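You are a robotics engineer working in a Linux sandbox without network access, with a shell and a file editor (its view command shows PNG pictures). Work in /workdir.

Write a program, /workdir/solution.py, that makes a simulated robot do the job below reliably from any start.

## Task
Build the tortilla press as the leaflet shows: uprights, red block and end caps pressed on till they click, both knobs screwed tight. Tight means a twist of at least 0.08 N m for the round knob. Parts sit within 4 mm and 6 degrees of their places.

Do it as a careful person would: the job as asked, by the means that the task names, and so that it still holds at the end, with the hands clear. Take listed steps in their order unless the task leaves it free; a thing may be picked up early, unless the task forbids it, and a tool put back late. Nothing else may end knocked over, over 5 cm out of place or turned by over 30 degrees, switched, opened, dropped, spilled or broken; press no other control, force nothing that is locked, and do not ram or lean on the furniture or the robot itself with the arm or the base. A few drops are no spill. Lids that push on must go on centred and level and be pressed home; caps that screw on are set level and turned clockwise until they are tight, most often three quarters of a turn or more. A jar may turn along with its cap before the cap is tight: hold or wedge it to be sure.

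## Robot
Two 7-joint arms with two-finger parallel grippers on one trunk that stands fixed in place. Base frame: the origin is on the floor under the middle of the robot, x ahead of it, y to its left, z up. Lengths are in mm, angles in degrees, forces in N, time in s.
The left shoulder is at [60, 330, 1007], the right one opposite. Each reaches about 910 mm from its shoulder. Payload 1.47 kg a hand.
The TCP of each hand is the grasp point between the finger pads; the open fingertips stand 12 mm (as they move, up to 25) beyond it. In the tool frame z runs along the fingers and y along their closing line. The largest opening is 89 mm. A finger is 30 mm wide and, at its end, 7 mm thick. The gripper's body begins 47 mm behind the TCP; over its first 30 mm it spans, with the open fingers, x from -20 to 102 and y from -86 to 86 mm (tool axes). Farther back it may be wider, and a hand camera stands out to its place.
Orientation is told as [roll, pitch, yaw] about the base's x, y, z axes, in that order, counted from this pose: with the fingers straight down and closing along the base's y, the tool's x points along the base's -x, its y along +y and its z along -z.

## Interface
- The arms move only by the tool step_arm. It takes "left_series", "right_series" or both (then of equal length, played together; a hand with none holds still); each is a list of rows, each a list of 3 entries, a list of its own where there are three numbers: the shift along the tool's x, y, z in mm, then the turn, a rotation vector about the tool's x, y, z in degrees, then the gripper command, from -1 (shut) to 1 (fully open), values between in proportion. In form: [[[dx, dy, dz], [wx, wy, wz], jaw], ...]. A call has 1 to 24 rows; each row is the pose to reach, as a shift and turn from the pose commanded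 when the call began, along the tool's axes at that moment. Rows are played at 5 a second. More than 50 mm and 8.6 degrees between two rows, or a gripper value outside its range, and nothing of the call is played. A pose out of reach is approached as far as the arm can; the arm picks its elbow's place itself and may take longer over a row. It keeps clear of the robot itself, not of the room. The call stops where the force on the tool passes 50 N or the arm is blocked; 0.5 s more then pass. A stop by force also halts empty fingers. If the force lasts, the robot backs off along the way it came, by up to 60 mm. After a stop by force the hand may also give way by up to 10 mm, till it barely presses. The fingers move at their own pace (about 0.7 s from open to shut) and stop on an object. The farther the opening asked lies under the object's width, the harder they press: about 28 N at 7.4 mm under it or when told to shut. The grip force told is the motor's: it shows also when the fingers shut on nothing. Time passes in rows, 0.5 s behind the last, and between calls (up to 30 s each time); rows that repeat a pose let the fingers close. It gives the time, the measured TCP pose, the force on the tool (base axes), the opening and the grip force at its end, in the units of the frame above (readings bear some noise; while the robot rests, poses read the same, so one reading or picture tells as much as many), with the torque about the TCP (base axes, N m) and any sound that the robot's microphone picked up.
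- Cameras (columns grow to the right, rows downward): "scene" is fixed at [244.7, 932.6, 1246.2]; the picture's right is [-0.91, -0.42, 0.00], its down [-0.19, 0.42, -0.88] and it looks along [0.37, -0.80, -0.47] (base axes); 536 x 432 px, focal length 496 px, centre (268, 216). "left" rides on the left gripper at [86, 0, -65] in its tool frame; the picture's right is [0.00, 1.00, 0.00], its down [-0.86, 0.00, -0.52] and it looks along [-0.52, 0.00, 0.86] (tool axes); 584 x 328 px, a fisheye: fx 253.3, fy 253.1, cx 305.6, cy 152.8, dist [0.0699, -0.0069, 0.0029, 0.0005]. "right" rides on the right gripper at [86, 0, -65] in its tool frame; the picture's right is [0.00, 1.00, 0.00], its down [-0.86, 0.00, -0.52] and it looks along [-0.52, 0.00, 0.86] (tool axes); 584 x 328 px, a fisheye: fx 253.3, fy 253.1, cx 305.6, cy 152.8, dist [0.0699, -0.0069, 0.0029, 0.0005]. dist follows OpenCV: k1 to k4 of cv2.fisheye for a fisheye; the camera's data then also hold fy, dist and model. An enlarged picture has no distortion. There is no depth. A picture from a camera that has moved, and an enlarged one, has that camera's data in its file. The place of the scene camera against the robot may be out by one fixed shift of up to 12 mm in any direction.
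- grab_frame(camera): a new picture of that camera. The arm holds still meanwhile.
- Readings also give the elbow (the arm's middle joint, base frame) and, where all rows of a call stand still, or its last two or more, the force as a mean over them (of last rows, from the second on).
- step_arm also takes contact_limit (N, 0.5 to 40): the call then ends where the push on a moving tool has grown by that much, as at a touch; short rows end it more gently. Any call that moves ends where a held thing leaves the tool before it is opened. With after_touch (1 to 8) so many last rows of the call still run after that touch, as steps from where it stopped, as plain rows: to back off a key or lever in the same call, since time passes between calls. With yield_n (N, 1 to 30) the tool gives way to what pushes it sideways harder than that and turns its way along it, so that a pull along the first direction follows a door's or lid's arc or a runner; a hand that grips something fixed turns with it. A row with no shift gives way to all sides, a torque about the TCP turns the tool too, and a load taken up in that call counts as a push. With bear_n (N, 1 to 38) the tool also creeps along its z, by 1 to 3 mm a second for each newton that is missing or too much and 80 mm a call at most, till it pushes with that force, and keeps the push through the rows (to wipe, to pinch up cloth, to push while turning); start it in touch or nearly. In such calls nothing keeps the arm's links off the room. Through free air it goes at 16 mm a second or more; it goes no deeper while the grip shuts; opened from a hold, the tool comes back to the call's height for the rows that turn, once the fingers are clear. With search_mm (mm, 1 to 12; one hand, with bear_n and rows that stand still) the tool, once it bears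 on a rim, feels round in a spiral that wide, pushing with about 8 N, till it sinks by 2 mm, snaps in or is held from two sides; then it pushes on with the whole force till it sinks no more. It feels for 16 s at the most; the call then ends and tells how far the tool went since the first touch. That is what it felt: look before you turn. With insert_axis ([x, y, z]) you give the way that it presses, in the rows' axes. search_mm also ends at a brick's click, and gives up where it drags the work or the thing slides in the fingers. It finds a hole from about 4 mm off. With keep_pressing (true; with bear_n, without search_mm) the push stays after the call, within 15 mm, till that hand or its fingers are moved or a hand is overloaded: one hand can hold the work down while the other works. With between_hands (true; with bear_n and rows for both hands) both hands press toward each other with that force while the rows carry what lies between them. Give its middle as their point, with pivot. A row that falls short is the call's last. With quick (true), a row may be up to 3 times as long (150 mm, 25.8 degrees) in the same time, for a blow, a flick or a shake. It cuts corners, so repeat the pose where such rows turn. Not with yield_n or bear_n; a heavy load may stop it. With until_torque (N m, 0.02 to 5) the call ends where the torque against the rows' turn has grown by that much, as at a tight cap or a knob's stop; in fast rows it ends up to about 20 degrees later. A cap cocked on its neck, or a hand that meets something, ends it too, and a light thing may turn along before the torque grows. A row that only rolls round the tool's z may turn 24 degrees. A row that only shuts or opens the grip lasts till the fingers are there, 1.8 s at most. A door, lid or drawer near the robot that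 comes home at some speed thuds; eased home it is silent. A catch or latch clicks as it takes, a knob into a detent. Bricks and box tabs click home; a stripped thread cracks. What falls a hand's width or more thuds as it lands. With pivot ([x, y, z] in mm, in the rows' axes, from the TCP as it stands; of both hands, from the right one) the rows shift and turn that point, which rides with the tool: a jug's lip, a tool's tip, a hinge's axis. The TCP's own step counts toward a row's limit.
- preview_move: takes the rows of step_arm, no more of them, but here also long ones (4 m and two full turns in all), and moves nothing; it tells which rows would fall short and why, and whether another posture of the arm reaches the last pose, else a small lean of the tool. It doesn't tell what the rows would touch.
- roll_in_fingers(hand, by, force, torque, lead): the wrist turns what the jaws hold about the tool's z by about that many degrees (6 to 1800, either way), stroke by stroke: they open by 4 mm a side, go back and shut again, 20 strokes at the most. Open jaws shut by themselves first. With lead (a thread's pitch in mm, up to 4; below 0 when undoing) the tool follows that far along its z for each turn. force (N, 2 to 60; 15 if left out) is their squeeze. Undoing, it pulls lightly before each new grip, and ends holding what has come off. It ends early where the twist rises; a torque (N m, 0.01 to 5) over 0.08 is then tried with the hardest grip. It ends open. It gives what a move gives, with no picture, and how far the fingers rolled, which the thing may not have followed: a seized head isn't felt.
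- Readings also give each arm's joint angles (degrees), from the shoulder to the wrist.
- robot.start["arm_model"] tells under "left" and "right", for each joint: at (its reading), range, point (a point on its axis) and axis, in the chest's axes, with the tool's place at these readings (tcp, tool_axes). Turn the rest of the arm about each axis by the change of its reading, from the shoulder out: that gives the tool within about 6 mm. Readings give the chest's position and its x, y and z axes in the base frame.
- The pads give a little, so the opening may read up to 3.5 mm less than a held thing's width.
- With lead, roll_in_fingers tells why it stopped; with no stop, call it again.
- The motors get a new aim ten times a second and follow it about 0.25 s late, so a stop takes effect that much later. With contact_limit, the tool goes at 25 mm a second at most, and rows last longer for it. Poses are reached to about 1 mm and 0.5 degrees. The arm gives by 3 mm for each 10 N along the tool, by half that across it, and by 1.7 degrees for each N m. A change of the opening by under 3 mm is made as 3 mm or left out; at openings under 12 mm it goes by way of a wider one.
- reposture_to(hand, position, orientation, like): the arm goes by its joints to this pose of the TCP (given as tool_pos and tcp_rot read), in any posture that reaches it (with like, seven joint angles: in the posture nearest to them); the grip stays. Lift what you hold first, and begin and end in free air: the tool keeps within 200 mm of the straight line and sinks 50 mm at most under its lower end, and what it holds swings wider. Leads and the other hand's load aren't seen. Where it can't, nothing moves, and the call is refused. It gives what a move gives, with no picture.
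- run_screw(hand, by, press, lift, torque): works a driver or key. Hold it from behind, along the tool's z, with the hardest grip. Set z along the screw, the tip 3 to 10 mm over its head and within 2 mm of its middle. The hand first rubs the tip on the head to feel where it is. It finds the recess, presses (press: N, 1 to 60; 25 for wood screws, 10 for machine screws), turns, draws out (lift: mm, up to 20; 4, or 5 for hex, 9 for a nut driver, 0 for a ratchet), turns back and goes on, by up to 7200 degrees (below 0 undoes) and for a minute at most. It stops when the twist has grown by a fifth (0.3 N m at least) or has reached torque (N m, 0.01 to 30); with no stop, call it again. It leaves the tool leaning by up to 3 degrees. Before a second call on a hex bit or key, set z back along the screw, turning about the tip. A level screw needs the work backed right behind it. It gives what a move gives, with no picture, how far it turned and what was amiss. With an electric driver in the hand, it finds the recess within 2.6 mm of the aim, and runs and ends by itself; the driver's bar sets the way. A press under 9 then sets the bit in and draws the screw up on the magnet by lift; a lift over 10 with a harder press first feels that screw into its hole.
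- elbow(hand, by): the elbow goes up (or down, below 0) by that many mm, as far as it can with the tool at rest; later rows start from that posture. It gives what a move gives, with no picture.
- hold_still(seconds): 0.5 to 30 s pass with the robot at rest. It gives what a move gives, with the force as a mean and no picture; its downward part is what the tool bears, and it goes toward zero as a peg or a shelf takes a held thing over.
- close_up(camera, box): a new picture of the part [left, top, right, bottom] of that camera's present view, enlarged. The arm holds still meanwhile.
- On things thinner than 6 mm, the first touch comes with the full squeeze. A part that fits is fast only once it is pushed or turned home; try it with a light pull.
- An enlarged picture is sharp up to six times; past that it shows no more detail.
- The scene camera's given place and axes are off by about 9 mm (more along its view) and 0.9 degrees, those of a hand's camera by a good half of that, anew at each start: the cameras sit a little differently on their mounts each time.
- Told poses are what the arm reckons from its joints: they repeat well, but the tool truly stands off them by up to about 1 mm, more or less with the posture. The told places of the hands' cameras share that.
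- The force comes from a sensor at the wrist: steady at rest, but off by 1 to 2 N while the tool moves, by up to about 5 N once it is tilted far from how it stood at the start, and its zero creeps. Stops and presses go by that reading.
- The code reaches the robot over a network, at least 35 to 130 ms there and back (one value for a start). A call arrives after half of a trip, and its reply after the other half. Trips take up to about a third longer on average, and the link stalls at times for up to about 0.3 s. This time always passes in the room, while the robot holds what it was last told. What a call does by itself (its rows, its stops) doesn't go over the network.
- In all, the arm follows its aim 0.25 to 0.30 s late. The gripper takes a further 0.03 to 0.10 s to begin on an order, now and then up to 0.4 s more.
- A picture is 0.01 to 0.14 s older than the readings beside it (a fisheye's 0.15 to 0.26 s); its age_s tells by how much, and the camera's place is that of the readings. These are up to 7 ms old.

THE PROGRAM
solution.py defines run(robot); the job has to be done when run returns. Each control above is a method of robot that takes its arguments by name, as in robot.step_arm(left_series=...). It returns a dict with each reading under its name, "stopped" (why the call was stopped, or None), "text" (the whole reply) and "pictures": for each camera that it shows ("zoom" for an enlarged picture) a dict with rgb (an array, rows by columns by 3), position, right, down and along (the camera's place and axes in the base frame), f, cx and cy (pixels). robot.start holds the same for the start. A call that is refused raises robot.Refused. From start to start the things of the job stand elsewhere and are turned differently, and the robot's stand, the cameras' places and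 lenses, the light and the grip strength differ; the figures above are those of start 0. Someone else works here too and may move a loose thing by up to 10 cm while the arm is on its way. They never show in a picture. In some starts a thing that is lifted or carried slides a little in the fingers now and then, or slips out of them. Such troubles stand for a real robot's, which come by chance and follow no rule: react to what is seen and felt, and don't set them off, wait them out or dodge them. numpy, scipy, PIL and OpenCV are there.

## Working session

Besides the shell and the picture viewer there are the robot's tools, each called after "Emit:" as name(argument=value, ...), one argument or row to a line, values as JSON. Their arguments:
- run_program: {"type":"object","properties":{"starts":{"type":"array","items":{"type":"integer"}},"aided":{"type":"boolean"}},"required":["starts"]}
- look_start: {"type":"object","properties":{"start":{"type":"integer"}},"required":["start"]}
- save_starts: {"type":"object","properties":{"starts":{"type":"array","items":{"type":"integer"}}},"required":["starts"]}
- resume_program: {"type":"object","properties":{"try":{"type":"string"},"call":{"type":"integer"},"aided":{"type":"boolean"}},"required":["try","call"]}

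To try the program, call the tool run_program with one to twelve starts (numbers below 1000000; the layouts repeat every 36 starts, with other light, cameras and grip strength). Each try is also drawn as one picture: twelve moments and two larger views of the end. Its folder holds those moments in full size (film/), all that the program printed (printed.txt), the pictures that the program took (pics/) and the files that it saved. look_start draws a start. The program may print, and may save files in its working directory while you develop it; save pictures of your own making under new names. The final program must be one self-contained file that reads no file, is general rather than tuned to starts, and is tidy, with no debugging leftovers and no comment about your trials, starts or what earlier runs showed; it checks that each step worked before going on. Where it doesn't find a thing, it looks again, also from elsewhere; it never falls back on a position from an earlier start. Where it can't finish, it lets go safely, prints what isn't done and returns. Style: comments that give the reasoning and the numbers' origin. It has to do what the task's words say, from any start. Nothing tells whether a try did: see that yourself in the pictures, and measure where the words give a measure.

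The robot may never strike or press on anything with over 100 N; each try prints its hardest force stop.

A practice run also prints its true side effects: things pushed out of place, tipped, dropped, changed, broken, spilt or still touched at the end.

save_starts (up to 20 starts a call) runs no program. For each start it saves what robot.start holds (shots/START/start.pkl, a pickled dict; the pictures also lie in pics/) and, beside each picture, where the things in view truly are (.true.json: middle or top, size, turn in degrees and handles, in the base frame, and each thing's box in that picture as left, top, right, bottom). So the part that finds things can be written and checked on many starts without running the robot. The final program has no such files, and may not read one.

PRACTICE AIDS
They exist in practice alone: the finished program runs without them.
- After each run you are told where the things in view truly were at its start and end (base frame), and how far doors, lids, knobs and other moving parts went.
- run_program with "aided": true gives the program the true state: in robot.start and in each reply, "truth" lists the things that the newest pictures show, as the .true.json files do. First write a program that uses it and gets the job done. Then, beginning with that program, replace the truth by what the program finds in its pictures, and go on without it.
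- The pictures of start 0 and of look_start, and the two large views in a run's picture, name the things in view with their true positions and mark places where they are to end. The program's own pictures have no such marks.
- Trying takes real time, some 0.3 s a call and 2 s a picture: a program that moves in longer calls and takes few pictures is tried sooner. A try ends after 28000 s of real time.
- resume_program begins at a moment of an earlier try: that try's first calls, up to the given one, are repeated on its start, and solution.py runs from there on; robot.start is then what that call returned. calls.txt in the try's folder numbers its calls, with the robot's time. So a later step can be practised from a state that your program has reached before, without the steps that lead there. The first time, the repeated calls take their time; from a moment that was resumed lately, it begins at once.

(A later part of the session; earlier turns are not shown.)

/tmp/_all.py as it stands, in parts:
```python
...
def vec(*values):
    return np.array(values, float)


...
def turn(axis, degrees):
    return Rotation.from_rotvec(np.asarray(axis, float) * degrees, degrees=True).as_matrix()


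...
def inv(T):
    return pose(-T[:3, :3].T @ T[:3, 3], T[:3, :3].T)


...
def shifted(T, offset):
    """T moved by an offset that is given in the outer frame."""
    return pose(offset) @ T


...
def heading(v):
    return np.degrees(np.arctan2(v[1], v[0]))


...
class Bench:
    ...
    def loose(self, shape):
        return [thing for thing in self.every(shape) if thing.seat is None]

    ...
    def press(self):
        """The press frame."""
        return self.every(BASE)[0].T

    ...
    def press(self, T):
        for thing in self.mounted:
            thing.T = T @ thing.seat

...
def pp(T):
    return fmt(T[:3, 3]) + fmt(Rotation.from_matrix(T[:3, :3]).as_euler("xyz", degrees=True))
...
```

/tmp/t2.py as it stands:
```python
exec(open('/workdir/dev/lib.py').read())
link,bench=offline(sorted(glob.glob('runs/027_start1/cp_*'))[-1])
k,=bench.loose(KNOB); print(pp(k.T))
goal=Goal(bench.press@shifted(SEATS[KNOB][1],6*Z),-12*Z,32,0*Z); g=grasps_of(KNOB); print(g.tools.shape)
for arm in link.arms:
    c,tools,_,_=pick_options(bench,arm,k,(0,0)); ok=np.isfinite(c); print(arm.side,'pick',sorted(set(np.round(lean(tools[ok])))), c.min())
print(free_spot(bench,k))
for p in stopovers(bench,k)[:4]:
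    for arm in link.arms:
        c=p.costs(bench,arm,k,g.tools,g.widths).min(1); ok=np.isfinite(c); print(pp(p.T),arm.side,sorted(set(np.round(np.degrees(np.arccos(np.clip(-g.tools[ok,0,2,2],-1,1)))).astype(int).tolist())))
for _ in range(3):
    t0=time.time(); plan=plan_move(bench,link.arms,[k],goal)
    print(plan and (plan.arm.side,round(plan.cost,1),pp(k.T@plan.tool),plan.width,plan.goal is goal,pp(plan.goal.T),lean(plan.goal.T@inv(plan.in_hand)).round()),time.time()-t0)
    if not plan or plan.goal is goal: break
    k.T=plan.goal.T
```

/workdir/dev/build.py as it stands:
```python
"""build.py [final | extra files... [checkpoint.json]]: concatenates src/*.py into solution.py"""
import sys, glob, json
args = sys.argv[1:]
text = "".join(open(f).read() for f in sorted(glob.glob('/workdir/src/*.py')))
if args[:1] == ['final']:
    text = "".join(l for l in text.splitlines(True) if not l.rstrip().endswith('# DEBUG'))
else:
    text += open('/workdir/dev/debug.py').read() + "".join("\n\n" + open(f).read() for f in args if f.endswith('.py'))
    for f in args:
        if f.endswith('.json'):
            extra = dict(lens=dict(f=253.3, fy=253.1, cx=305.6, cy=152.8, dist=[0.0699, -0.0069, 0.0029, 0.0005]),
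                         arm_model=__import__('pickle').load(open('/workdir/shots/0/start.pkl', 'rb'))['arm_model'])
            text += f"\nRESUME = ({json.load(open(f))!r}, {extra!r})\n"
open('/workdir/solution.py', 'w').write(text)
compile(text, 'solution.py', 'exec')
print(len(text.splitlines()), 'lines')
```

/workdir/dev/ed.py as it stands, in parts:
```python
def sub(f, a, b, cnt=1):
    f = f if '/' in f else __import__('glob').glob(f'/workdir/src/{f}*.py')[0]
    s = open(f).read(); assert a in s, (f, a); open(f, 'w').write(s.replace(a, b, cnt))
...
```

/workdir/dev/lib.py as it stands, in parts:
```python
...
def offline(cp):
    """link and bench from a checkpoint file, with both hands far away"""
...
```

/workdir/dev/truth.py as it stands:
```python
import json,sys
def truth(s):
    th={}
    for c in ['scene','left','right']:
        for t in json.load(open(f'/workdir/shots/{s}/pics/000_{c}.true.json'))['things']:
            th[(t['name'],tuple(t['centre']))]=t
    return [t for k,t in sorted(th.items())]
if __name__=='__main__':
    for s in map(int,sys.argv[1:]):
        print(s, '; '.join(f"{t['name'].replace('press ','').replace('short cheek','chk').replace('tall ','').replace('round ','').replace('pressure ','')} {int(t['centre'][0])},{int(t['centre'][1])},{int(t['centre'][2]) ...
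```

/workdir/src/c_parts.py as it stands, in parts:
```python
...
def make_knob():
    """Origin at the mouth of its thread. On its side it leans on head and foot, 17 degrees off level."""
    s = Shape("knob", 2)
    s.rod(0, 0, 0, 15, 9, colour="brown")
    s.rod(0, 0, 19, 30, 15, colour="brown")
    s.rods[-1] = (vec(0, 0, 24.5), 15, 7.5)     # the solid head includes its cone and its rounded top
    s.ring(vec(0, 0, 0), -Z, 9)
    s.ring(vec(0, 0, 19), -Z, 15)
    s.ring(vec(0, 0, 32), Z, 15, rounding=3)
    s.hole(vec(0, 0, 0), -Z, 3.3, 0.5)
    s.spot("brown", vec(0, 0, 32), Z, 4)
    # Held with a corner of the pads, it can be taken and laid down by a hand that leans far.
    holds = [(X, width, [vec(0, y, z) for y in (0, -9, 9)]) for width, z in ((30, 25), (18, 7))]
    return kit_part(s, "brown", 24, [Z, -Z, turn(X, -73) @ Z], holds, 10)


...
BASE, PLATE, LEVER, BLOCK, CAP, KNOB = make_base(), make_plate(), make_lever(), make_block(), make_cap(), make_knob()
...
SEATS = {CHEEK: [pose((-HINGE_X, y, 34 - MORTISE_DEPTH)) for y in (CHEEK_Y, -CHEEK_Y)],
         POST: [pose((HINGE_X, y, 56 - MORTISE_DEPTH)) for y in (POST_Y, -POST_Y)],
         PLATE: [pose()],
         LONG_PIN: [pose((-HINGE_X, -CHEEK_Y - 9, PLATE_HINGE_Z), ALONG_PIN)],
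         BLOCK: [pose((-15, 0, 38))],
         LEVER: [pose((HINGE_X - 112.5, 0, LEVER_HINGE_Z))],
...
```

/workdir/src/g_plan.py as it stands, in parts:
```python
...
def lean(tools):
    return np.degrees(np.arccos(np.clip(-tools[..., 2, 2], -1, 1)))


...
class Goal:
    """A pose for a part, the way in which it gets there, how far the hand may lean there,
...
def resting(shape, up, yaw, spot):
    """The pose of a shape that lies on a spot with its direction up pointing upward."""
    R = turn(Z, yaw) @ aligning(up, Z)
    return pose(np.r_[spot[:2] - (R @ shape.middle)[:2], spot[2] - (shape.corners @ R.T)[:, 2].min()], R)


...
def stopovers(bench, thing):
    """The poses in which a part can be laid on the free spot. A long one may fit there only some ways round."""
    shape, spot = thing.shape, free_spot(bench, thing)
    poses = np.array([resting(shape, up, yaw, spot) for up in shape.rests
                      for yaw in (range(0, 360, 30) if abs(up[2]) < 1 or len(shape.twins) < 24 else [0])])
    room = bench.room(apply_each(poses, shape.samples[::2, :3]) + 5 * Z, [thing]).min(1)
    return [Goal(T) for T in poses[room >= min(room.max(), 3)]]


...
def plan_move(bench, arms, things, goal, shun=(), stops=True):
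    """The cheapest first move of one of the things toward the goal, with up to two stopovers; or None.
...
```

```bash
cd /workdir; python3 /tmp/t2.py; python3 dev/truth.py 1 | head -40; for i in $(seq 0 23); do python3 dev/truth.py $i | grep -i knob | cut -c1-150; done | head -60
```

```text
[752.7 150.4 772.4][-179.7 0.3 -158.6]
(362, 24, 4, 4)
left pick [np.float64(15.0), np.float64(30.0), np.float64(45.0)] 2.7687259951588072
right pick [] inf
[505.25272597 141.89471166 751.22330781]
[505.3 141.9 751.2][0 0 0] left [0, 15, 30, 45, 60]
[505.3 141.9 751.2][0 0 0] right [0, 15, 30, 45, 60]
[505.3 141.9 783.2][180 0 180] left [135, 150, 165, 180]
[505.3 141.9 783.2][180 0 180] right [135, 150, 165, 180]
[505.3 157.2 760.6][73 0 0] left [45, 60, 75, 90, 105, 120]
[505.3 157.2 760.6][73 0 0] right [45, 60, 75, 90]
[497.6 155.1 760.6][73 0 30] left [60, 75, 90, 105, 120]
[497.6 155.1 760.6][73 0 30] right [60, 75, 90, 105, 120]
None 21.148552417755127
1 long pin 544,-351,760 y-89 t90 top770; base 544,-99,757 y149 t0 top774; lever 568,-499,768 y1 t0 top787; plate 561,305,769 y113 t0 top788; block 630,148,769 y0 t0 top786; knob 403,178,766 y-68 t0 top782; knob 753,151,756 y-76 t180 top772; chk 381,301,759 y-173 t90 top768; chk 419,362,757 y-94 t92 top774; post 699,-324,759 y24 t90 top768; post 717,-400,796 y-100 t0 top852
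0 long pin 649,-197,760 y-90 t90 top770; base 651,66,757 y76 t0 top774; lever 626,-433,767 y66 t4 top793; plate 660,489,769 y59 t0 top788; block 730,2
1 long pin 544,-351,760 y-89 t90 top770; base 544,-99,757 y149 t0 top774; lever 568,-499,768 y1 t0 top787; plate 561,305,769 y113 t0 top788; block 630
2 long pin 549,-297,760 y-90 t90 top770; base 531,-56,757 y-115 t0 top774; lever 626,-524,767 y123 t4 top794; plate 568,373,769 y140 t0 top788; block 
3 long pin 599,-197,760 y-90 t90 top770; base 578,80,757 y-6 t0 top774; lever 510,-434,766 y142 t5 top792; plate 610,499,769 y35 t5 top799; block 670,
4 long pin 605,-196,760 y-93 t90 top770; base 572,37,757 y105 t0 top774; lever 500,-437,763 y-18 t23 top786; plate 640,480,769 y-6 t0 top788; block 41
5 long pin 558,-312,760 y-92 t90 top770; base 545,-38,757 y-5 t0 top774; lever 489,-454,768 y162 t0 top787; plate 654,387,769 y-30 t0 top788; block 63
6 long pin 549,-397,760 y-90 t90 top770; base 508,-137,757 y-84 t0 top774; lever 577,-642,766 y-91 t3 top792; plate 691,267,769 y-180 t0 top788; block
7 long pin 643,-267,760 y-90 t90 top770; base 640,4,757 y75 t0 top774; lever 599,-425,768 y166 t0 top787; plate 707,443,769 y-179 t0 top788; block 730
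8 long pin 649,-247,760 y-90 t90 top770; base 649,-14,757 y37 t0 top774; lever 671,-434,768 y128 t0 top787; plate 667,430,769 y69 t0 top788; block 721
9 long pin 659,-252,760 y-92 t90 top770; base 642,4,757 y-125 t0 top774; lever 658,-470,768 y113 t4 top795; plate 682,365,769 y0 t0 top788; block 615,
10 long pin 549,-247,760 y-90 t90 top770; base 556,14,757 y-50 t0 top774; lever 518,-454,768 y-120 t0 top787; plate 602,362,769 y1 t0 top788; block 65
11 long pin 549,-397,760 y-90 t90 top770; base 548,-128,757 y91 t0 top774; lever 536,-541,768 y173 t0 top787; plate 624,265,769 y-75 t0 top788; block 
12 long pin 587,-246,760 y-89 t90 top770; base 606,17,757 y-177 t0 top774; lever 551,-462,768 y89 t4 top796; plate 665,443,769 y172 t0 top788; block 6
13 long pin 547,-349,760 y-91 t90 top770; base 523,-119,757 y-120 t0 top774; lever 530,-551,768 y-45 t0 top787; plate 582,265,769 y0 t0 top788; block 
14 long pin 585,-353,760 y-87 t90 top770; base 582,-77,757 y-63 t0 top774; lever 625,-515,768 y169 t0 top787; plate 672,358,768 y-178 t7 top796; block
15 long pin 644,-195,760 y-89 t90 top770; base 668,83,757 y6 t0 top774; lever 710,-425,767 y59 t4 top794; plate 682,415,769 y0 t0 top788; block 650,29
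16 long pin 603,-202,760 y-93 t90 top770; base 608,51,757 y83 t0 top774; lever 481,-415,768 y-75 t4 top796; plate 666,428,769 y-4 t0 top788; block 565
17 long pin 549,-197,760 y-90 t90 top770; base 586,51,757 y-108 t0 top774; lever 593,-353,768 y25 t0 top787; plate 677,457,769 y99 t0 top788; block 63
18 long pin 641,-245,760 y-85 t90 top770; base 625,-6,757 y-92 t0 top774; lever 593,-431,768 y-12 t0 top787; plate 681,417,769 y-66 t0 top788; block 7
19 long pin 499,-297,760 y-90 t90 top770; base 503,-25,757 y-49 t0 top774; lever 524,-479,768 y-142 t0 top787; plate 532,315,769 y0 t0 top788; block 5
20 long pin 597,-299,760 y-90 t90 top770; base 574,-27,757 y88 t0 top774; lever 551,-500,768 y50 t0 top787; plate 603,409,769 y12 t6 top797; block 680
21 long pin 494,-302,760 y-87 t90 top770; base 461,-6,757 y159 t0 top774; lever 558,-534,764 y-7 t9 top788; plate 504,313,769 y-178 t0 top788; block 6
22 long pin 590,-350,760 y-87 t90 top770; base 576,-122,757 y162 t0 top774; lever 528,-568,768 y-68 t4 top796; plate 626,318,769 y-158 t0 top788; bloc
23 long pin 700,-299,760 y-88 t90 top770; base 710,-12,757 y-175 t0 top774; lever 739,-473,768 y176 t0 top787; plate 808,383,769 y-17 t0 top788; block
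```

```bash
cd /workdir; for i in $(seq 0 23); do python3 dev/truth.py $i | tr ';' '\n' | grep -iE "knob|block" | tr '\n' ';' ; echo " <- $i"; done; cat dev/lib.py; cat dev/debug.py
```

```text
 block 730,298,769 y0 t0 top786; knob 510,528,756 y-82 t0 top772; knob 516,311,766 y75 t0 top782; <- 0
 block 630,148,769 y0 t0 top786; knob 403,178,766 y-68 t0 top782; knob 753,151,756 y-76 t180 top772; <- 1
 block 432,213,766 y1 t0 top783; knob 567,205,766 y24 t0 top782; knob 696,201,766 y-28 t0 top782; <- 2
 block 670,294,769 y-2 t0 top786; knob 470,322,766 y114 t0 top782; knob 635,346,766 y12 t0 top782; <- 3
 block 417,309,756 y-155 t0 top773; knob 455,502,766 y-40 t0 top782; knob 827,291,753 y-153 t73 top774; <- 4
 block 630,198,769 y0 t0 top786; knob 522,218,766 y75 t0 top782; knob 713,217,757 y89 t106 top778; <- 5
 block 630,98,769 y0 t0 top786; knob 380,176,766 y-37 t0 top782; knob 520,97,766 y90 t0 top782; <- 6
 block 730,248,769 y0 t0 top786; knob 480,317,766 y-150 t0 top782; knob 560,474,756 y-70 t0 top772; <- 7
 block 721,247,769 y-2 t0 top786; knob 499,473,756 y-80 t0 top772; knob 567,247,766 y-138 t0 top782; <- 8
 block 615,480,756 y-28 t0 top773; knob 604,247,766 y-162 t0 top782; knob 800,255,766 y170 t0 top782; <- 9
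 block 652,246,769 y1 t0 top786; knob 404,379,766 y-47 t0 top782; knob 408,265,766 y9 t0 top782; <- 10
 block 469,194,766 y19 t0 top783; knob 384,237,766 y7 t0 top782; knob 457,127,766 y132 t0 top782; <- 11
 block 680,248,769 y0 t0 top786; knob 452,247,766 y-46 t0 top782; knob 498,318,766 y170 t0 top782; <- 12
 block 630,148,769 y0 t0 top786; knob 428,408,756 y142 t180 top772; knob 570,372,756 y-104 t0 top772; <- 13
 block 680,141,769 y0 t0 top786; knob 437,233,766 y151 t0 top782; knob 793,205,756 y-18 t180 top772; <- 14
 block 650,291,766 y-170 t0 top783; knob 535,503,766 y-12 t0 top782; knob 854,352,756 y-90 t180 top772; <- 15
 block 565,295,766 y176 t0 top783; knob 513,375,766 y37 t0 top782; knob 516,459,766 y-99 t0 top782; <- 16
 block 630,298,769 y0 t0 top786; knob 419,329,766 y-53 t0 top782; knob 482,311,766 y35 t0 top782; <- 17
 block 799,243,766 y-97 t0 top783; knob 514,297,766 y-88 t0 top782; knob 638,245,766 y46 t0 top782; <- 18
 block 580,198,769 y0 t0 top786; knob 357,220,766 y56 t0 top782; knob 470,197,766 y90 t0 top782; <- 19
 block 680,198,769 y0 t0 top786; knob 501,269,766 y-103 t0 top782; knob 684,281,766 y-14 t0 top782; <- 20
 block 687,225,754 y-85 t46 top777; knob 340,191,766 y66 t0 top782; knob 422,429,756 y115 t0 top772; <- 21
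 block 761,165,756 y-157 t0 top773; knob 439,141,766 y174 t0 top782; knob 564,156,766 y-161 t0 top782; <- 22
 block 546,325,766 y2 t0 top783; knob 567,241,766 y136 t0 top782; knob 719,207,766 y69 t0 top782; <- 23
import sys, glob, pickle, time, os
os.environ.setdefault("OPENBLAS_NUM_THREADS", "1")
sys.path.insert(0, '/workdir/dev')
from truth import truth
_text = "".join(open(f).read() for f in sorted(glob.glob('/workdir/src/*.py'))) + open('/workdir/dev/debug.py').read()
open('/tmp/_all.py', 'w').write(_text)
exec(compile(_text, '/tmp/_all.py', 'exec'))
SURVEYS = {int(f.split('start')[1].split('/')[0]): f for f in sorted(glob.glob('/workdir/runs/*/survey.pkl'))}
def log(*a): print(" ".join(map(fmt, a)))
def offline(cp):
    """link and bench from a checkpoint file, with both hands far away"""
    import json
    global RESUME
    class F: pass
    r = F(); r.start = pickle.load(open('/workdir/shots/0/start.pkl', 'rb'))
    for s, y in (("left", 470), ("right", -470)): r.start[s + "_tool_pos"] = [300, y * 2, 1030]
    RESUME = (json.load(open(cp)), dict(lens={k: r.start['pictures']['left'][k] for k in ("f", "fy", "cx", "cy", "dist")}, arm_model=r.start['arm_model']))
    return start_up(r)
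def run_views(folder, calls=None):
    """{call: View} for the close-ups of a run, with the mounts of its last checkpoint"""
    import json
    cp = json.load(open(sorted(glob.glob(folder + '/cp_*.json'))[-1])); out = {}
    rows = [l.split() for l in open(folder + '/views.txt')]; files = sorted(glob.glob(folder + '/pics/*zoom*.png'))
    class A: pass
    for (call, side, opening), f in zip(rows, files):
        if calls is not None and int(call) not in calls: continue
        j = json.load(open(f[:-4] + '.json')); a = A(); st = cp['arms'][side == 'right']
        j = j.get('camera', j) if isinstance(j.get('camera'), dict) else j
        told = pose(j['position'], Rotation.from_matrix(np.array([j['right'], j['down'], j['along']]).T).as_matrix())
        a.side, a.mount_error, a.pose, a.opening, a.held, a.white = side, np.array(st[0]), told @ inv(CAMERA_MOUNT), float(opening), None, np.float32(st[5])
        a.other = A(); a.other.opening, a.other.pose = 88, pose((0, 0, 3000))
        out[int(call)] = View(dict(j, rgb=cv2.imread(f)[..., ::-1].copy()), a)
    return out


# ---- development aids (not part of the final program) ----
import pickle, time, traceback, os
CALLS = [0]
def fmt(x):
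    if isinstance(x, np.ndarray): return "[" + " ".join(f"{v:.1f}".replace("-0.0", "0").replace(".0", "") for v in x.ravel()) + "]"
    if isinstance(x, (tuple, list)): return "(" + " ".join(map(fmt, x)) + ")"
    return f"{x:.2f}" if isinstance(x, (float, np.floating)) else str(x)
def log(*a):
    with open("log.txt", "a") as f: f.write(" ".join(map(fmt, a)) + "\n")
def pp(T):
    return fmt(T[:3, 3]) + fmt(Rotation.from_matrix(T[:3, :3]).as_euler("xyz", degrees=True))
def trace_call(link, name, args, reply):
    CALLS[0] += 1
    extra = [l for l in reply["text"].split("\n") if not l.startswith(("left_", "right_", "chest", "t:", "left joints", "right joints"))]
    s = f"#{CALLS[0]} t={link.last['t']} {name} " + str({k: (len(v) if k.endswith('series') else np.round(v, 2).tolist() if isinstance(v, (list, float)) else v) for k, v in args.items()})
    if name not in ("close_up", "hold_still", "preview_move"):
        for h in ("left", "right"):
            if h + "_series" in args or args.get("hand") == h:
                s += f" {h[0]} p={reply[h+'_tool_pos']} r={reply[h+'_tcp_rot']} F={reply[h+'_contact_force']} M={reply[h+'_torque']} o={reply[h+'_opening']} g={reply[h+'_finger_force']} q={np.round(reply[h+'_joint angles']).astype(int).tolist()}"
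    if name == "close_up":
        side = args["camera"]
        with open("views.txt", "a") as f: f.write(f"{CALLS[0]} {side} {link.last[side + '_opening']}\n")
        extra = []
    with open("calls_log.txt", "a") as f: f.write(s + (" || " + " | ".join(extra) if extra else "") + "\n")
    if reply.get("truth"): link.truth = reply["truth"]
def overlay(name, views, items, scale=0.75):
    from PIL import Image
    ims = []
    for v in views:
        im = np.ascontiguousarray(v.rgb.copy())
        for shape, T in items:
            P = apply(T, shape.edges(apply(inv(T), v.camera[:3, 3]))[0])
            P = P[v.shows(P, 0, [(s, t) for s, t in items if t is not T])]
            for u in v.project(P): cv2.circle(im, (int(u[0] * 16), int(u[1] * 16)), 14, (0, 255, 255), -1, cv2.LINE_AA, 4)
        ims.append(cv2.resize(im, None, fx=scale, fy=scale, interpolation=cv2.INTER_AREA))
    Image.fromarray(np.hstack(ims)).save(name if "/" in name else f"ov_{CALLS[0]:03d}_{name.replace(' ', '_')}.jpg", quality=88)
NAMES = {"press base": "BASE", "press plate": "PLATE", "press lever": "LEVER", "long pin": "LONG_PIN", "short pin": "SHORT_PIN", "short cheek": "CHEEK", "tall post": "POST",
         "pressure block": "BLOCK", "red end cap": "CAP", "round knob": "KNOB", "press plate board": "PLATE_BOARD", "press lever board": "LEVER_BOARD"}
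def truth_pose(t):
    """rough pose from a truth entry (direction of any tilt is unknown)"""
    if t["name"] not in NAMES: return None
    shape = globals()[NAMES[t["name"]]]; c = vec(*t["centre"]); R = turn(Z, t["yaw"])
    if shape in (PLATE_BOARD, LEVER_BOARD): return shape, pose(c, turn(Z, t["yaw"] + 90))
    if shape in (CHEEK, POST, KNOB, LONG_PIN, SHORT_PIN, CAP): R = R @ turn(X, t["tilt"])
    if shape in (LONG_PIN, SHORT_PIN, CAP): R = turn(Z, t["yaw"] + 90) @ turn(Y, 90)
    return shape, pose(c - R @ shape.middle, R)
def bench_from_truth(things):
    bench = Bench(); bench.table = 740.0
    for t in things:
        r = truth_pose(t)
        if r: bench.things.append(Thing(*r))
    base = bench.every(BASE)[0]; base.seat = np.eye(4)
    left = bench.every(PLATE_BOARD)[0]
    if not bench.every(LEVER_BOARD):
        pin = bench.every(LONG_PIN)[0]; R = turn(Z, heading(pin.T[:3, 2]))
        bench.things.append(Thing(LEVER_BOARD, pose(np.r_[(pin.middle - R @ vec(9, 88, 0))[:2], 750], R)))
    lane = np.mean([b.T[1, 3] for b in bench.every(PLATE_BOARD, LEVER_BOARD)])
    bench.things.append(Thing(LEAFLET, pose((base.T[0, 3] + 237, lane, 740), turn(Y, 27))))
    return bench
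def checkpoint(link, bench, name):
    ids = {id(v): k for k, v in globals().items() if isinstance(v, Shape)}
    state = dict(table=bench.table, things=[(ids[id(t.shape)], t.T.tolist(), None if t.seat is None else t.seat.tolist()) for t in bench.things],
                 arms=[(a.mount_error.tolist(), a.asked_opening, bench.things.index(a.held) if a.held else None, None if a.in_hand is None else a.in_hand.tolist(), a.width, a.white.tolist()) for a in link.arms], sure=[t.sure for t in bench.things], calls=CALLS[0])
    import json
    json.dump(state, open(f"cp_{CALLS[0]:04d}_{name.replace(' ', '_')}.json", "w"))
    log("== checkpoint", CALLS[0], name, "t =", link.last["t"])
RESUME = None
class Enough(BaseException): pass
TROUBLES = [0, 6]
def stop_on_trouble():
    TROUBLES[0] += 1
    if TROUBLES[0] >= TROUBLES[1]: raise Enough()
def start_up(robot):
    """link and bench, from the truth or from an embedded checkpoint"""
    if RESUME is None:
        link = Link(robot); return link, None
    state, extra = RESUME
    robot.start.setdefault("pictures", {})
    for side in ("left", "right"): robot.start["pictures"][side] = dict(extra["lens"], rgb=np.zeros((328, 584, 3)))
    robot.start["arm_model"] = extra["arm_model"]
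    link = Link(robot); bench = Bench(); bench.table = state["table"]; CALLS[0] = state["calls"]
    for name, T, seat in state["things"]:
        t = Thing(globals()[name], np.array(T)); t.seat = None if seat is None else np.array(seat); bench.things.append(t)
    for t, s in zip(bench.things, state["sure"]): t.sure = s
    for a, (m, o, h, ih, w, white) in zip(link.arms, state["arms"]):
        a.white = np.float32(white)
        a.mount_error, a.asked_opening, a.width = np.array(m), o, w
        a.held, a.in_hand = (None if h is None else bench.things[h]), (None if ih is None else np.array(ih))
        if a.held: a.taken_from = a.held.T; a.held.T = a.pose @ a.in_hand
    return link, bench
def all_truth(robot, link):
    """truth of everything, after moving both hands to see the whole table"""
    seen = {}
    def add(ts):
        for t in ts or []: seen[(t["name"], tuple(t["centre"]))] = t
    add(robot.start.get("truth"))
    return list(seen.values())
def save_views(name, views, **more):
    rows = [dict(side=v.arm.side, told=v.told, tool=v.tool, focal=v.focal, centre=v.centre, opening=v.opening, png=cv2.imencode(".png", v.rgb)[1].tobytes(),
                 mount=v.arm.mount_error, white=v.arm.white) for v in views]
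    pickle.dump(dict(views=rows, **more), open(name, "wb"))
def load_views(name):
    d = pickle.load(open(name, "rb")); views = []
    class A: pass
    for r in d["views"]:
        a = A(); a.side, a.mount_error, a.pose, a.opening, a.held = r["side"], r["mount"], r["tool"], r["opening"], None
        a.other = A(); a.other.opening, a.other.pose = 88, pose((0, 0, 3000))
        R = r["told"][:3, :3]
        views.append(View(dict(right=R[:, 0], down=R[:, 1], along=R[:, 2], position=r["told"][:3, 3], f=r["focal"], cx=r["centre"][0] + .5, cy=r["centre"][1] + .5,
                               rgb=cv2.imdecode(np.frombuffer(r["png"], np.uint8), 1)), a))
        a.white = r.get("white", np.float32([1.07, 1.02, 0.91]))
    if "white" not in d["views"][0] and len(views) == 17:
        for k in (1, 9):
            w = np.median([sample(v.blurred(3), v.project(d['press'][None, :3, 3])[None])[0, 0] for v in views[k:k + 4]], 0)
            for v in views[k:k + 8]: v.arm.white = w / w.mean()
    return views, d
def resumed(builder, steps):
    if RESUME is None: return builder, steps
    link, bench = start_up(builder.link.robot)
    builder = Builder(link, bench); builder.centre = bench.press[:3, 3]
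    steps = list(builder.steps())
    return builder, steps[len(bench.mounted) + (len(bench.mounted) > 1 or abs(wrap(heading(bench.press[:3, 0]) + 90)) < 9):]
def prepare_start(robot):
    if RESUME is not None:
        extra = RESUME[1]
        robot.start.setdefault("pictures", {})
        for side in ("left", "right"): robot.start["pictures"][side] = dict(extra["lens"], rgb=np.zeros((328, 584, 3)))
        robot.start["arm_model"] = extra["arm_model"]
_run = run
def run(robot):
    prepare_start(robot)
    try: _run(robot)
    except Enough: log("enough troubles")
```

```bash
cd /workdir; cat src/e_arm.py
```

```text
# ----------------------------------------------------------------------------
# The arms
# ----------------------------------------------------------------------------
DOWN = np.diag([-1.0, 1.0, -1.0])   # the tool's axes at roll, pitch and yaw 0
UPPER_ARM, FOREARM = 297.7, 351.2   # these four lengths are those of robot.start["arm_model"]
WRIST_BACK, WRIST_ASIDE = 247.0, 76.0
WRIST_RADIUS = 52.0


class Trouble(Exception):
    """A step did not work out."""


def hand_rotation(twist, swing=(0, 0, 0)):
    """The fingers down and turned by twist about the vertical, then swung by a level rotation vector."""
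    return turn(swing, 1) @ turn(Z, twist) @ DOWN


def twist_and_swing(R):
    swing = aligning(-Z, R[:, 2])
    return heading(swing.T @ R @ DOWN @ X), rotvec(swing)


class Arm:
    def __init__(self, link, side):
        self.link, self.side = link, side
        self.sign = 1 if side == "left" else -1
        start = link.robot.start
        self.model, self.chest = start["arm_model"][side], pose(start["chest position"], np.array(start["chest axes"]).T)
        self.shoulder = apply(self.chest, self.model["point"][0])
        self.lens = {key: start["pictures"][side][key] for key in ("f", "fy", "cx", "cy", "dist")}
        self.picture_size = start["pictures"][side]["rgb"].shape[1::-1]
        self.mount_error = np.eye(4)
        self.white = np.float32([1.07, 1.02, 0.91])     # warm daylight, until the disc has been seen
        self.asked_opening = FULL_OPENING
        self.held, self.in_hand, self.width = None, None, 0.0   # a Thing, its pose in the tool frame, the opening
        self.taken_from = None
        self.busy = False

    def reading(self, name):
        return np.array(self.link.last[f"{self.side}_{name}"], float)

    @property
    def pose(self):
        R = Rotation.from_euler("xyz", self.reading("tcp_rot"), degrees=True).as_matrix()
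        return pose(self.reading("tool_pos"), R @ DOWN)

    @property
    def opening(self):
        return float(self.reading("opening"))

    @property
    def force(self):
        return self.reading("contact_force")

    @property
    def roll(self):
        return -self.sign * self.reading("joint angles")[6]

    @property
    def other(self):
        return self.link.arms[self.sign > 0]

    def balls(self):
        """Hand and forearm, roughly, for the other hand to keep clear of: x, y, z and radius."""
        hand = np.array([(0, 0, 8, 24), (0, 0, -20, 34), (0, 30, -55, 38), (0, -30, -55, 38), (0, 0, -110, 60),
                         (0, 0, -170, 48), (0, 0, -220, 48), (0, 0, -270, 48), (90, 0, -72, 24), (55, 0, -100, 20)], float)
        wrist = apply(self.links(self.reading("joint angles"))[5], self.model["point"][5])
        forearm = np.c_[np.linspace(wrist, self.reading("elbow"), 7), np.full(7, WRIST_RADIUS)]
        return np.r_[np.c_[apply(self.pose, hand[:, :3]), hand[:, 3]], forearm]

    def posture(self, tools):
        """For a stack of tool poses: the share of the arm's length needed, the last joint's angle
        (about the tool's z, 0 with the camera away from the shoulder) and the wrist's place."""
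        z, hub = tools[..., :3, 2], tools[..., :3, 3] - WRIST_BACK * tools[..., :3, 2]
        out = hub - self.shoulder
        ahead = unit(np.cross(z, np.cross(Z, out)))
        wrist = hub - WRIST_ASIDE * ahead
        stretch = np.linalg.norm(wrist - self.shoulder, axis=-1) / (UPPER_ARM + FOREARM)
        x = tools[..., :3, 0]
        return stretch, np.degrees(np.arctan2((np.cross(ahead, x) * z).sum(-1), (ahead * x).sum(-1))), wrist

    def links(self, angles):
        """How each link stands at these joint angles, against the model."""
        model = self.model
        turns = turn(unit(np.array(model["axis"])), (angles - model["at"])[:, None])
        joints = [pose(point - R @ point, R) for point, R in zip(np.array(model["point"]), turns)]
        return list(itertools.accumulate(joints, np.matmul, initial=self.chest))

    def tool_at(self, angles):
        """The tool's pose at these joint angles, to about 6 mm."""
        return self.links(angles)[-1] @ pose(self.model["tcp"], np.array(self.model["tool_axes"]).T)

    def angles_for(self, T):
        """Joint angles that reach T with the elbow up and all joints well inside their ranges, or None."""
        low, high = np.array(self.model["range"]).T
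        easy = vec(-self.sign * heading(T[:3, 3] - self.shoulder), 10, 0, 100, 0, 70, 0)
        weights = 1 / vec(600, 900, 400, 3000, 1000, 1500, 3000)

        def misfit(angles):
            tight = np.maximum(np.maximum(low + 25 - angles, angles - high + 25), 0)
            return np.r_[difference(self.tool_at(angles), T) * (0.1, 0.1, 0.1, 0.5, 0.5, 0.5), (angles - easy) * weights, tight / 60]

        fits = [least_squares(misfit, easy + (0, 0, 0, 0, 0, bend, roll), bounds=(low + 3, high - 3), max_nfev=40)
                for bend in (0, -90) for roll in (-120, 0, 120)]
        best = min(fits, key=lambda result: result.cost)
        return best.x if np.abs(best.fun[:6]).max() < 0.5 else None

    def within_reach(self, T):
        """T, drawn level toward the shoulder if it needs over 95 % of the arm's length."""
        while self.posture(T)[0] > 0.95:
            T = shifted(T, 4 * unit((self.shoulder - self.posture(T)[2]) * (1, 1, 0.3)))
        return T

    def rows(self, poses):
        local = [inv(self.pose) @ T for T in poses]
        jaw = float(np.clip(2 * self.asked_opening / FULL_OPENING - 1, -1, 1))
        return [[T[:3, 3].tolist(), rotvec(T[:3, :3]).tolist(), jaw] for T in local]

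    def follow(self, poses, **options):
        """Plays poses, one a row, and tells why the arm stopped short, if it did."""
        for k in range(0, len(poses), 22):
            chunk = list(poses[k:k + 22])
            # The arm ends a little off its aim; a row more keeps the first step of a call legal.
            chunk = line_poses(self.pose, chunk[0], 49, 8.4) + chunk[1:]
            if len(chunk) > 24:
                return "it fell short"
            stopped = self.link.call("step_arm", **{self.side + "_series": self.rows(chunk)}, **options)["stopped"]
            self.check_hold()
            if stopped:
                return stopped
        return None

    def move(self, T, step=45, **options):
        return self.follow(line_poses(self.pose, T, step), **options)

    def shift(self, offset, step=45, **options):
        return self.move(shifted(self.pose, offset), step, **options)

    def stay(self, count=1, **options):
        return self.link.call("step_arm", **{self.side + "_series": self.rows([self.pose] * count)}, **options)

    def grip(self, opening):
        self.asked_opening = opening
        self.stay()

    def check_hold(self):
        """Held parts are 18 mm wide at least, and the fingers shut as soon as one is gone."""
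        if self.held and self.opening < self.width - 4:
            thing, self.held = self.held, None
            thing.sure = False
            raise Trouble(f"the {thing.shape.name} slipped out of the fingers")

    def reaches(self, poses):
        """Whether the arm, from its present posture, can follow these poses."""
        kept = [poses[k] for k in np.unique(np.linspace(0, len(poses) - 1, 24).round().astype(int))]
        return "fall short" not in self.link.call("preview_move", **{self.side + "_series": self.rows(kept)})["text"]

    @property
    def contorted(self):
        """The arm picks its elbow's place as it goes, and in time winds its first and third joints against each other."""
        angles = np.abs(self.reading("joint angles"))
        return angles[0] > 125 or angles[2] > 100 or angles[4] > 135 or self.reading("elbow")[2] < self.shoulder[2]

    def reposture(self, T, angles):
        """Goes to T by the joints, in the posture nearest to the angles; tells whether there was a way."""
        orientation = Rotation.from_matrix(T[:3, :3] @ DOWN).as_euler("xyz", degrees=True).tolist()
        try:
            self.link.call("reposture_to", hand=self.side, position=T[:3, 3].tolist(), orientation=orientation, like=angles.tolist())
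        except Trouble:
            return False
        self.check_hold()
        return True

    def look(self, point, radius):
        """An enlarged picture of so many mm around a point."""
        if self.link.moved:     # a picture is up to 0.26 s old, and the arm settles for some tenths more
            self.link.call("hold_still", seconds=0.5)
        q = apply(inv(self.pose @ CAMERA_MOUNT @ self.mount_error), point)
        x, y = q[:2] / max(q[2], 30)
        half = float(np.clip(radius * np.linalg.norm(q) / max(q[2], 30) ** 2, 0.2, 0.9))
        # The picture comes square, as wide as the box, so a flat box can reach past the fisheye's top.
        lens = self.lens
        K = np.array([[lens["f"], 0, lens["cx"]], [0, lens["fy"], lens["cy"]], [0, 0, 1]])
        ends = cv2.fisheye.distortPoints(np.array([[[x - half, y], [x + half, y]]]), K, vec(*lens["dist"]))[0]
        width, height = self.picture_size
        left = int(np.clip(ends[0, 0], 0, width - 60))
        right = int(np.clip(ends[1, 0], left + 60, width))
        row = int(np.clip(ends[:, 1].mean(), 8, height - 8))
        reply = self.link.call("close_up", camera=self.side, box=[left, row - 8, right, row + 8])
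        return View(reply["pictures"]["zoom"], self)


def line_poses(A, B, step, degrees=8.0):
    """Even steps from A to B, without A."""
    way = difference(B, A)
    count = int(max(1, np.ceil(np.linalg.norm(way[:3]) / step), np.ceil(np.linalg.norm(way[3:]) / degrees)))
    return [nudged(A, way * k / count) for k in range(1, count + 1)]


class Link:
    """Makes the calls and keeps the newest readings."""

    def __init__(self, robot):
        self.robot, self.last, self.moved = robot, robot.start, False
        self.clicks = 0
        self.arms = [Arm(self, "left"), Arm(self, "right")]

    def call(self, name, **arguments):
        try:
            reply = getattr(self.robot, name)(**arguments)
        except self.robot.Refused as refusal:
            log("REFUSED", name, refusal)  # DEBUG
            raise Trouble(f"{name} was refused: {refusal}") from refusal
        if "left_tool_pos" in reply:
            self.last = reply
            for arm in self.arms:
                if arm.held:
                    arm.held.T = arm.pose @ arm.in_hand
        if name != "preview_move":
            self.moved = name not in ("hold_still", "close_up")
        self.clicks += any(line.startswith("heard") and "snap" in line for line in reply["text"].splitlines())
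        trace_call(self, name, arguments, reply)  # DEBUG
        return reply
```

```bash
cd /workdir; cat dev/ed.py; python3 - <<'E'
import sys; sys.path.insert(0,'dev')
from ed import *
sub('c','''    """Origin at the mouth of its thread. On its side it leans on head and foot, 17 degrees off level."""''','''    """Origin at the mouth of its thread. On its side it leans on head and foot, 17 degrees off level. One that stood
    on its head cannot be turned that far in one grip: it is let go level, on the head's rim, and sinks by itself."""''')
sub('c','''[Z, -Z, turn(X, -73) @ Z], holds, 10)''','''[Z, -Z, turn(X, -73) @ Z, Y], holds, 10)''')
E
python3 /tmp/t2.py | tail -4; cat dev/t_plan.py
```

```text
def sub(f, a, b, cnt=1):
    f = f if '/' in f else __import__('glob').glob(f'/workdir/src/{f}*.py')[0]
    s = open(f).read(); assert a in s, (f, a); open(f, 'w').write(s.replace(a, b, cnt))
def between(f, a, b, new):
    """replace from the start of a up to (not including) b; b=None: to the end"""
    f = f if '/' in f else __import__('glob').glob(f'/workdir/src/{f}*.py')[0]
    s = open(f).read(); i = s.index(a); j = len(s) if b is None else s.index(b, i + 1); open(f, 'w').write(s[:i] + new + s[j:])
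[497.6 155.1 760.6][73 0 30] left [60, 75, 90, 105, 120]
[497.6 155.1 760.6][73 0 30] right [60, 75, 90, 105, 120]
('left', np.float64(15.6), '[744.6 171 778.3][-179.6 -45.3 -68.9]', np.int64(18), False, '[497.3 128 766.2][90 0 150]', np.float64(45.0)) 23.934675216674805
('left', np.float64(4.6), '[515.2 159.2 781.6][-180 -60 -120]', np.int64(30), True, '[554.5 47 864.7][0.1 0.1 -94.4]', np.float64(30.0)) 3.1435747146606445
import sys, pickle, time
sys.path.insert(0, '/workdir/dev')
from truth import truth
exec(open('/workdir/solution.py').read())
class Fake: pass
for n in map(int, sys.argv[1:]):
    r = Fake(); r.start = pickle.load(open(f'/workdir/shots/{n}/start.pkl', 'rb'))
    for s, y in (("left", 470), ("right", -470)): r.start[s + "_tool_pos"] = [300, y * 2, 1030]
    link = Link(r); bench = bench_from_truth(truth(n))
    bx = bench.every(PLATE_BOARD)[0].T[0, 3]; lane = bench.every(LEAFLET)[0].T[1, 3]
    bench.press = pose((max(bx - 80, 520), np.clip(-20, lane - 50, lane + 50), 774), turn(Z, -90))
    out = []
    for shape, seat, lim in [(CHEEK, pose((0,0,12)) @ s, 55) for s in CHEEK_SEATS] + [(POST, pose((0,0,12)) @ s, 55) for s in POST_SEATS] + [(PLATE, PLATE_SEAT, 16), (LONG_PIN, LONG_PIN_SEAT, 35), (BLOCK, BLOCK_SEAT, 50), (LEVER, LEVER_SEAT, 16), (SHORT_PIN, SHORT_PIN_SEAT, 35)] + [(CAP, s, 35) for s in CAP_SEATS] + [(KNOB, s, 3) for s in KNOB_SEATS]:
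        if not bench.loose(shape): out.append(shape.name + " unseen"); continue
        thing = bench.loose(shape)[0]; goal = Goal(bench.press @ seat, lean_limit=lim); t0 = time.time(); txt = shape.name
        for k in range(4):
            p = plan_move(bench, link.arms, [thing], goal)
            if p is None: txt += " NONE"; break
            T = thing.T @ p.tool
            txt += f" {p.arm.side[0]}{p.cost:.0f}/l{lean(T):.0f}/o{p.opening - p.width:.0f}"
            thing.T = p.goal.T
            if p.goal is goal: break
        thing.T, thing.seat = goal.T, seat
        out.append(txt + f" ({time.time() - t0:.0f}s)")
    print(n, "; ".join(out))
```

```bash
cd /workdir; python3 - <<'E'
import sys; sys.path.insert(0,'dev')
from ed import *
sub('c','''    """Origin at the mouth of its thread. On its side it leans on head and foot, 17 degrees off level. One that stood
    on its head cannot be turned that far in one grip: it is let go level, on the head's rim, and sinks by itself."""''','''    """Origin at the mouth of its thread. On its side it leans on head and foot, 17 degrees off level."""''')
sub('c','''[Z, -Z, turn(X, -73) @ Z, Y], holds, 10)''','''[Z, -Z, turn(X, -73) @ Z], holds, 10)''')
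sub('g','''    poses = np.array([resting(shape, up, yaw, spot) for up in shape.rests
''','''    # One grip turns a part by 90 degrees, and a knob on its head needs 107. Let go level, it sinks by the rest itself.
    ups = shape.rests + [Y] * int(shape is KNOB and thing.T[2, 2] < -0.5)
    poses = np.array([resting(shape, up, yaw, spot) for up in ups
''')
E
cat > /tmp/t3.py <<'E'
exec(open('/workdir/dev/lib.py').read())
link,bench=offline(sorted(glob.glob('runs/027_start1/cp_*'))[-1])
k,=bench.loose(KNOB)
goal=Goal(bench.press@shifted(SEATS[KNOB][1],6*Z),-12*Z,32,0*Z)
for T in [resting(KNOB,-Z,0,vec(854,352,740)),resting(KNOB,-Z,0,vec(428,408,740)),resting(KNOB,KNOB.rests[2],150,vec(505,142,751))]+[resting(KNOB,KNOB.rests[2],y,vec(827,291,740)) for y in (0,90,180,270)]:
  k.T=T; print('--',pp(T))
  for _ in range(4):
    t0=time.time(); plan=plan_move(bench,link.arms,[k],goal)
    print(plan and (plan.arm.side,float(round(plan.cost,1)),pp(k.T@plan.tool),int(plan.width),plan.goal is goal,pp(plan.goal.T),float(lean(plan.goal.T@inv(plan.in_hand)).round())),round(time.time()-t0))
    if not plan or plan.goal is goal: break
    k.T=plan.goal.T
    if abs(k.T[2,2])<0.05: k.T=resting(KNOB,KNOB.rests[2],0,k.middle*(1,1,0)+751*Z); k.T=resting(KNOB,KNOB.rests[2],heading(plan.goal.T[:3,2])-heading(k.T[:3,2]),k.middle*(1,1,0)+751*Z)
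E
python3 /tmp/t3.py
```

```text
-- [854 352 772][180 0 180]
('left', 22.9, '[841.4 333.8 777.9][166 -44.1 69.9]', 18, False, '[547.2 342 767.1][90 0 -30]', 128.0) 15
('left', 3.4, '[531.9 315.5 785.5][-180 -43 60]', 30, True, '[554.5 47 864.7][0.1 0.1 -94.4]', 30.0) 3
-- [428 408 772][180 0 180]
('left', 15.0, '[422.3 429.3 778.1][180 -45 -75]', 18, False, '[547.2 342 767.1][90 0 -30]', 47.0) 15
('left', 3.4, '[531.9 315.5 785.5][-180 -43 60]', 30, True, '[554.5 47 864.7][0.1 0.1 -94.4]', 30.0) 3
-- [497.3 128.7 760.4][73 0 150]
('left', 3.4, '[512.3 154.7 785.5][-180 -43 -120]', 30, True, '[554.5 47 864.7][0.1 0.1 -94.4]', 30.0) 3
-- [827 306.3 749.4][73 0 0]
('left', 13.0, '[815.1 282.3 778.3][151.4 3.9 97.5]', 30, False, '[546.9 283.9 761.3][73 0 -150]', 29.0) 10
('left', 3.3, '[532 309.8 786.5][180 43 120]', 30, True, '[554.5 47 864.7][0.1 0.1 -94.4]', 30.0) 3
-- [811.7 291 749.4][73 0 90]
('left', 12.0, '[826.3 291 776][180 -32 0]', 30, False, '[531.6 283.9 761.3][73 0 150]', 32.0) 10
('left', 3.3, '[546.6 309.8 786.5][180 43 60]', 30, True, '[554.5 47 864.7][0.1 0.1 -94.4]', 30.0) 3
-- [827 275.7 749.4][73 0 180]
('left', 13.0, '[815.1 299.7 778.3][-151.4 3.9 -97.5]', 30, False, '[546.9 283.9 761.3][73 0 -150]', 29.0) 10
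('left', 3.3, '[532 309.8 786.5][180 43 120]', 30, True, '[554.5 47 864.7][0.1 0.1 -94.4]', 30.0) 3
-- [842.3 291 749.4][73 0 -90]
('left', 3.4, '[812.4 291 774.5][180 -43 0]', 30, True, '[554.5 47 864.7][0.1 0.1 -94.4]', 30.0) 2
```

```bash
cd /workdir; ls runs/027_start1/cp_* | tail -3; python3 dev/build.py $(ls runs/027_start1/cp_* | tail -1); cat dev/lg
```

```text
runs/027_start1/cp_1171_taken_knob.json
runs/027_start1/cp_1201_knob_set.json
runs/027_start1/cp_1329_the_plates_knob.json
2632 lines
#!/bin/bash
# lg RUN START [N]: tail of the log
grep -v "^search [a-z ]* *[[(]\|^ *[~^]*$" /workdir/runs/$1_start$2/log.txt | sed 's/np.float64//g; s/\([0-9]\.[0-9][0-9]\)[0-9]*/\1/g; s/  */ /g' | tail -${3:-20} | cut -c1-${4:-190}
```

Emit:
resume_program(
  try="027_start1",
  call=1329,
)

```text
start 1: the program ran to its end; ended at 2363 s after 210 calls; force stops 0; side effects: none; picture: runs/028_start1/film.png
truly, at the start (base frame, mm): press base middle [544.0, -99.0, 757.0], turned 149.0 degrees; press plate middle [561.0, 305.0, 769.0], turned 113.0 degrees; press lever middle [568.0, -499.0, 768.0], turned 1.0 degrees; long pin middle [544.0, -351.0, 760.0], turned -89.0 degrees; short pin middle [538.0, -405.0, 760.0], turned -89.0 degrees; short cheek middle [419.0, 362.0, 757.0], turned -94.0 degrees; short cheek middle [381.0, 301.0, 759.0], turned -173.0 degrees; tall post middle [699.0, -324.0, 759.0], turned 24.0 degrees; tall post middle [717.0, -400.0, 796.0], turned -100.0 degrees; pressure block middle [630.0, 148.0, 769.0], turned 0.0 degrees; red end cap middle [419.0, -354.0, 760.0], turned -89.0 degrees; red end cap middle [420.0, -408.0, 760.0], turned -89.0 degrees; round knob middle [403.0, 178.0, 766.0], turned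 -68.0 degrees; round knob middle [753.0, 151.0, 756.0], turned -76.0 degrees; press plate board middle [540.0, 235.0, 750.0], turned -90.0 degrees; cork rest middle [630.0, 148.0, 758.0], turned -90.0 degrees
truly, at the end (base frame, mm): press base middle [543.0, -73.0, 757.0], turned -96.0 degrees; press plate middle [545.0, -50.0, 793.0], turned -96.0 degrees; press lever middle [544.0, -69.0, 852.0], turned -95.0 degrees; long pin middle [544.0, 33.0, 800.0], turned -95.0 degrees; short pin middle [393.0, -178.0, 748.0], turned -174.0 degrees; short cheek middle [585.0, 28.0, 786.0], turned 84.0 degrees; short cheek middle [521.0, 35.0, 786.0], turned 85.0 degrees; tall post middle [508.0, -175.0, 808.0], turned 84.0 degrees; tall post middle [557.0, -180.0, 808.0], turned -96.0 degrees; pressure block middle [544.0, -58.0, 817.0], turned 87.0 degrees; red end cap middle [582.0, -172.0, 784.0], turned -97.0 degrees; red end cap middle [609.0, 32.0, 784.0], turned -95.0 degrees; round knob middle [489.0, -129.0, 803.0], turned -14.0 degrees; round knob middle [554.0, 40.0, 875.0], turned 47.0 degrees; press lever board middle [537.0, -439.0, 750.0], turned -89.0 degrees; press plate board middle [540.0, 235.0, 750.0], turned -90.0 degrees
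The press is built.
```

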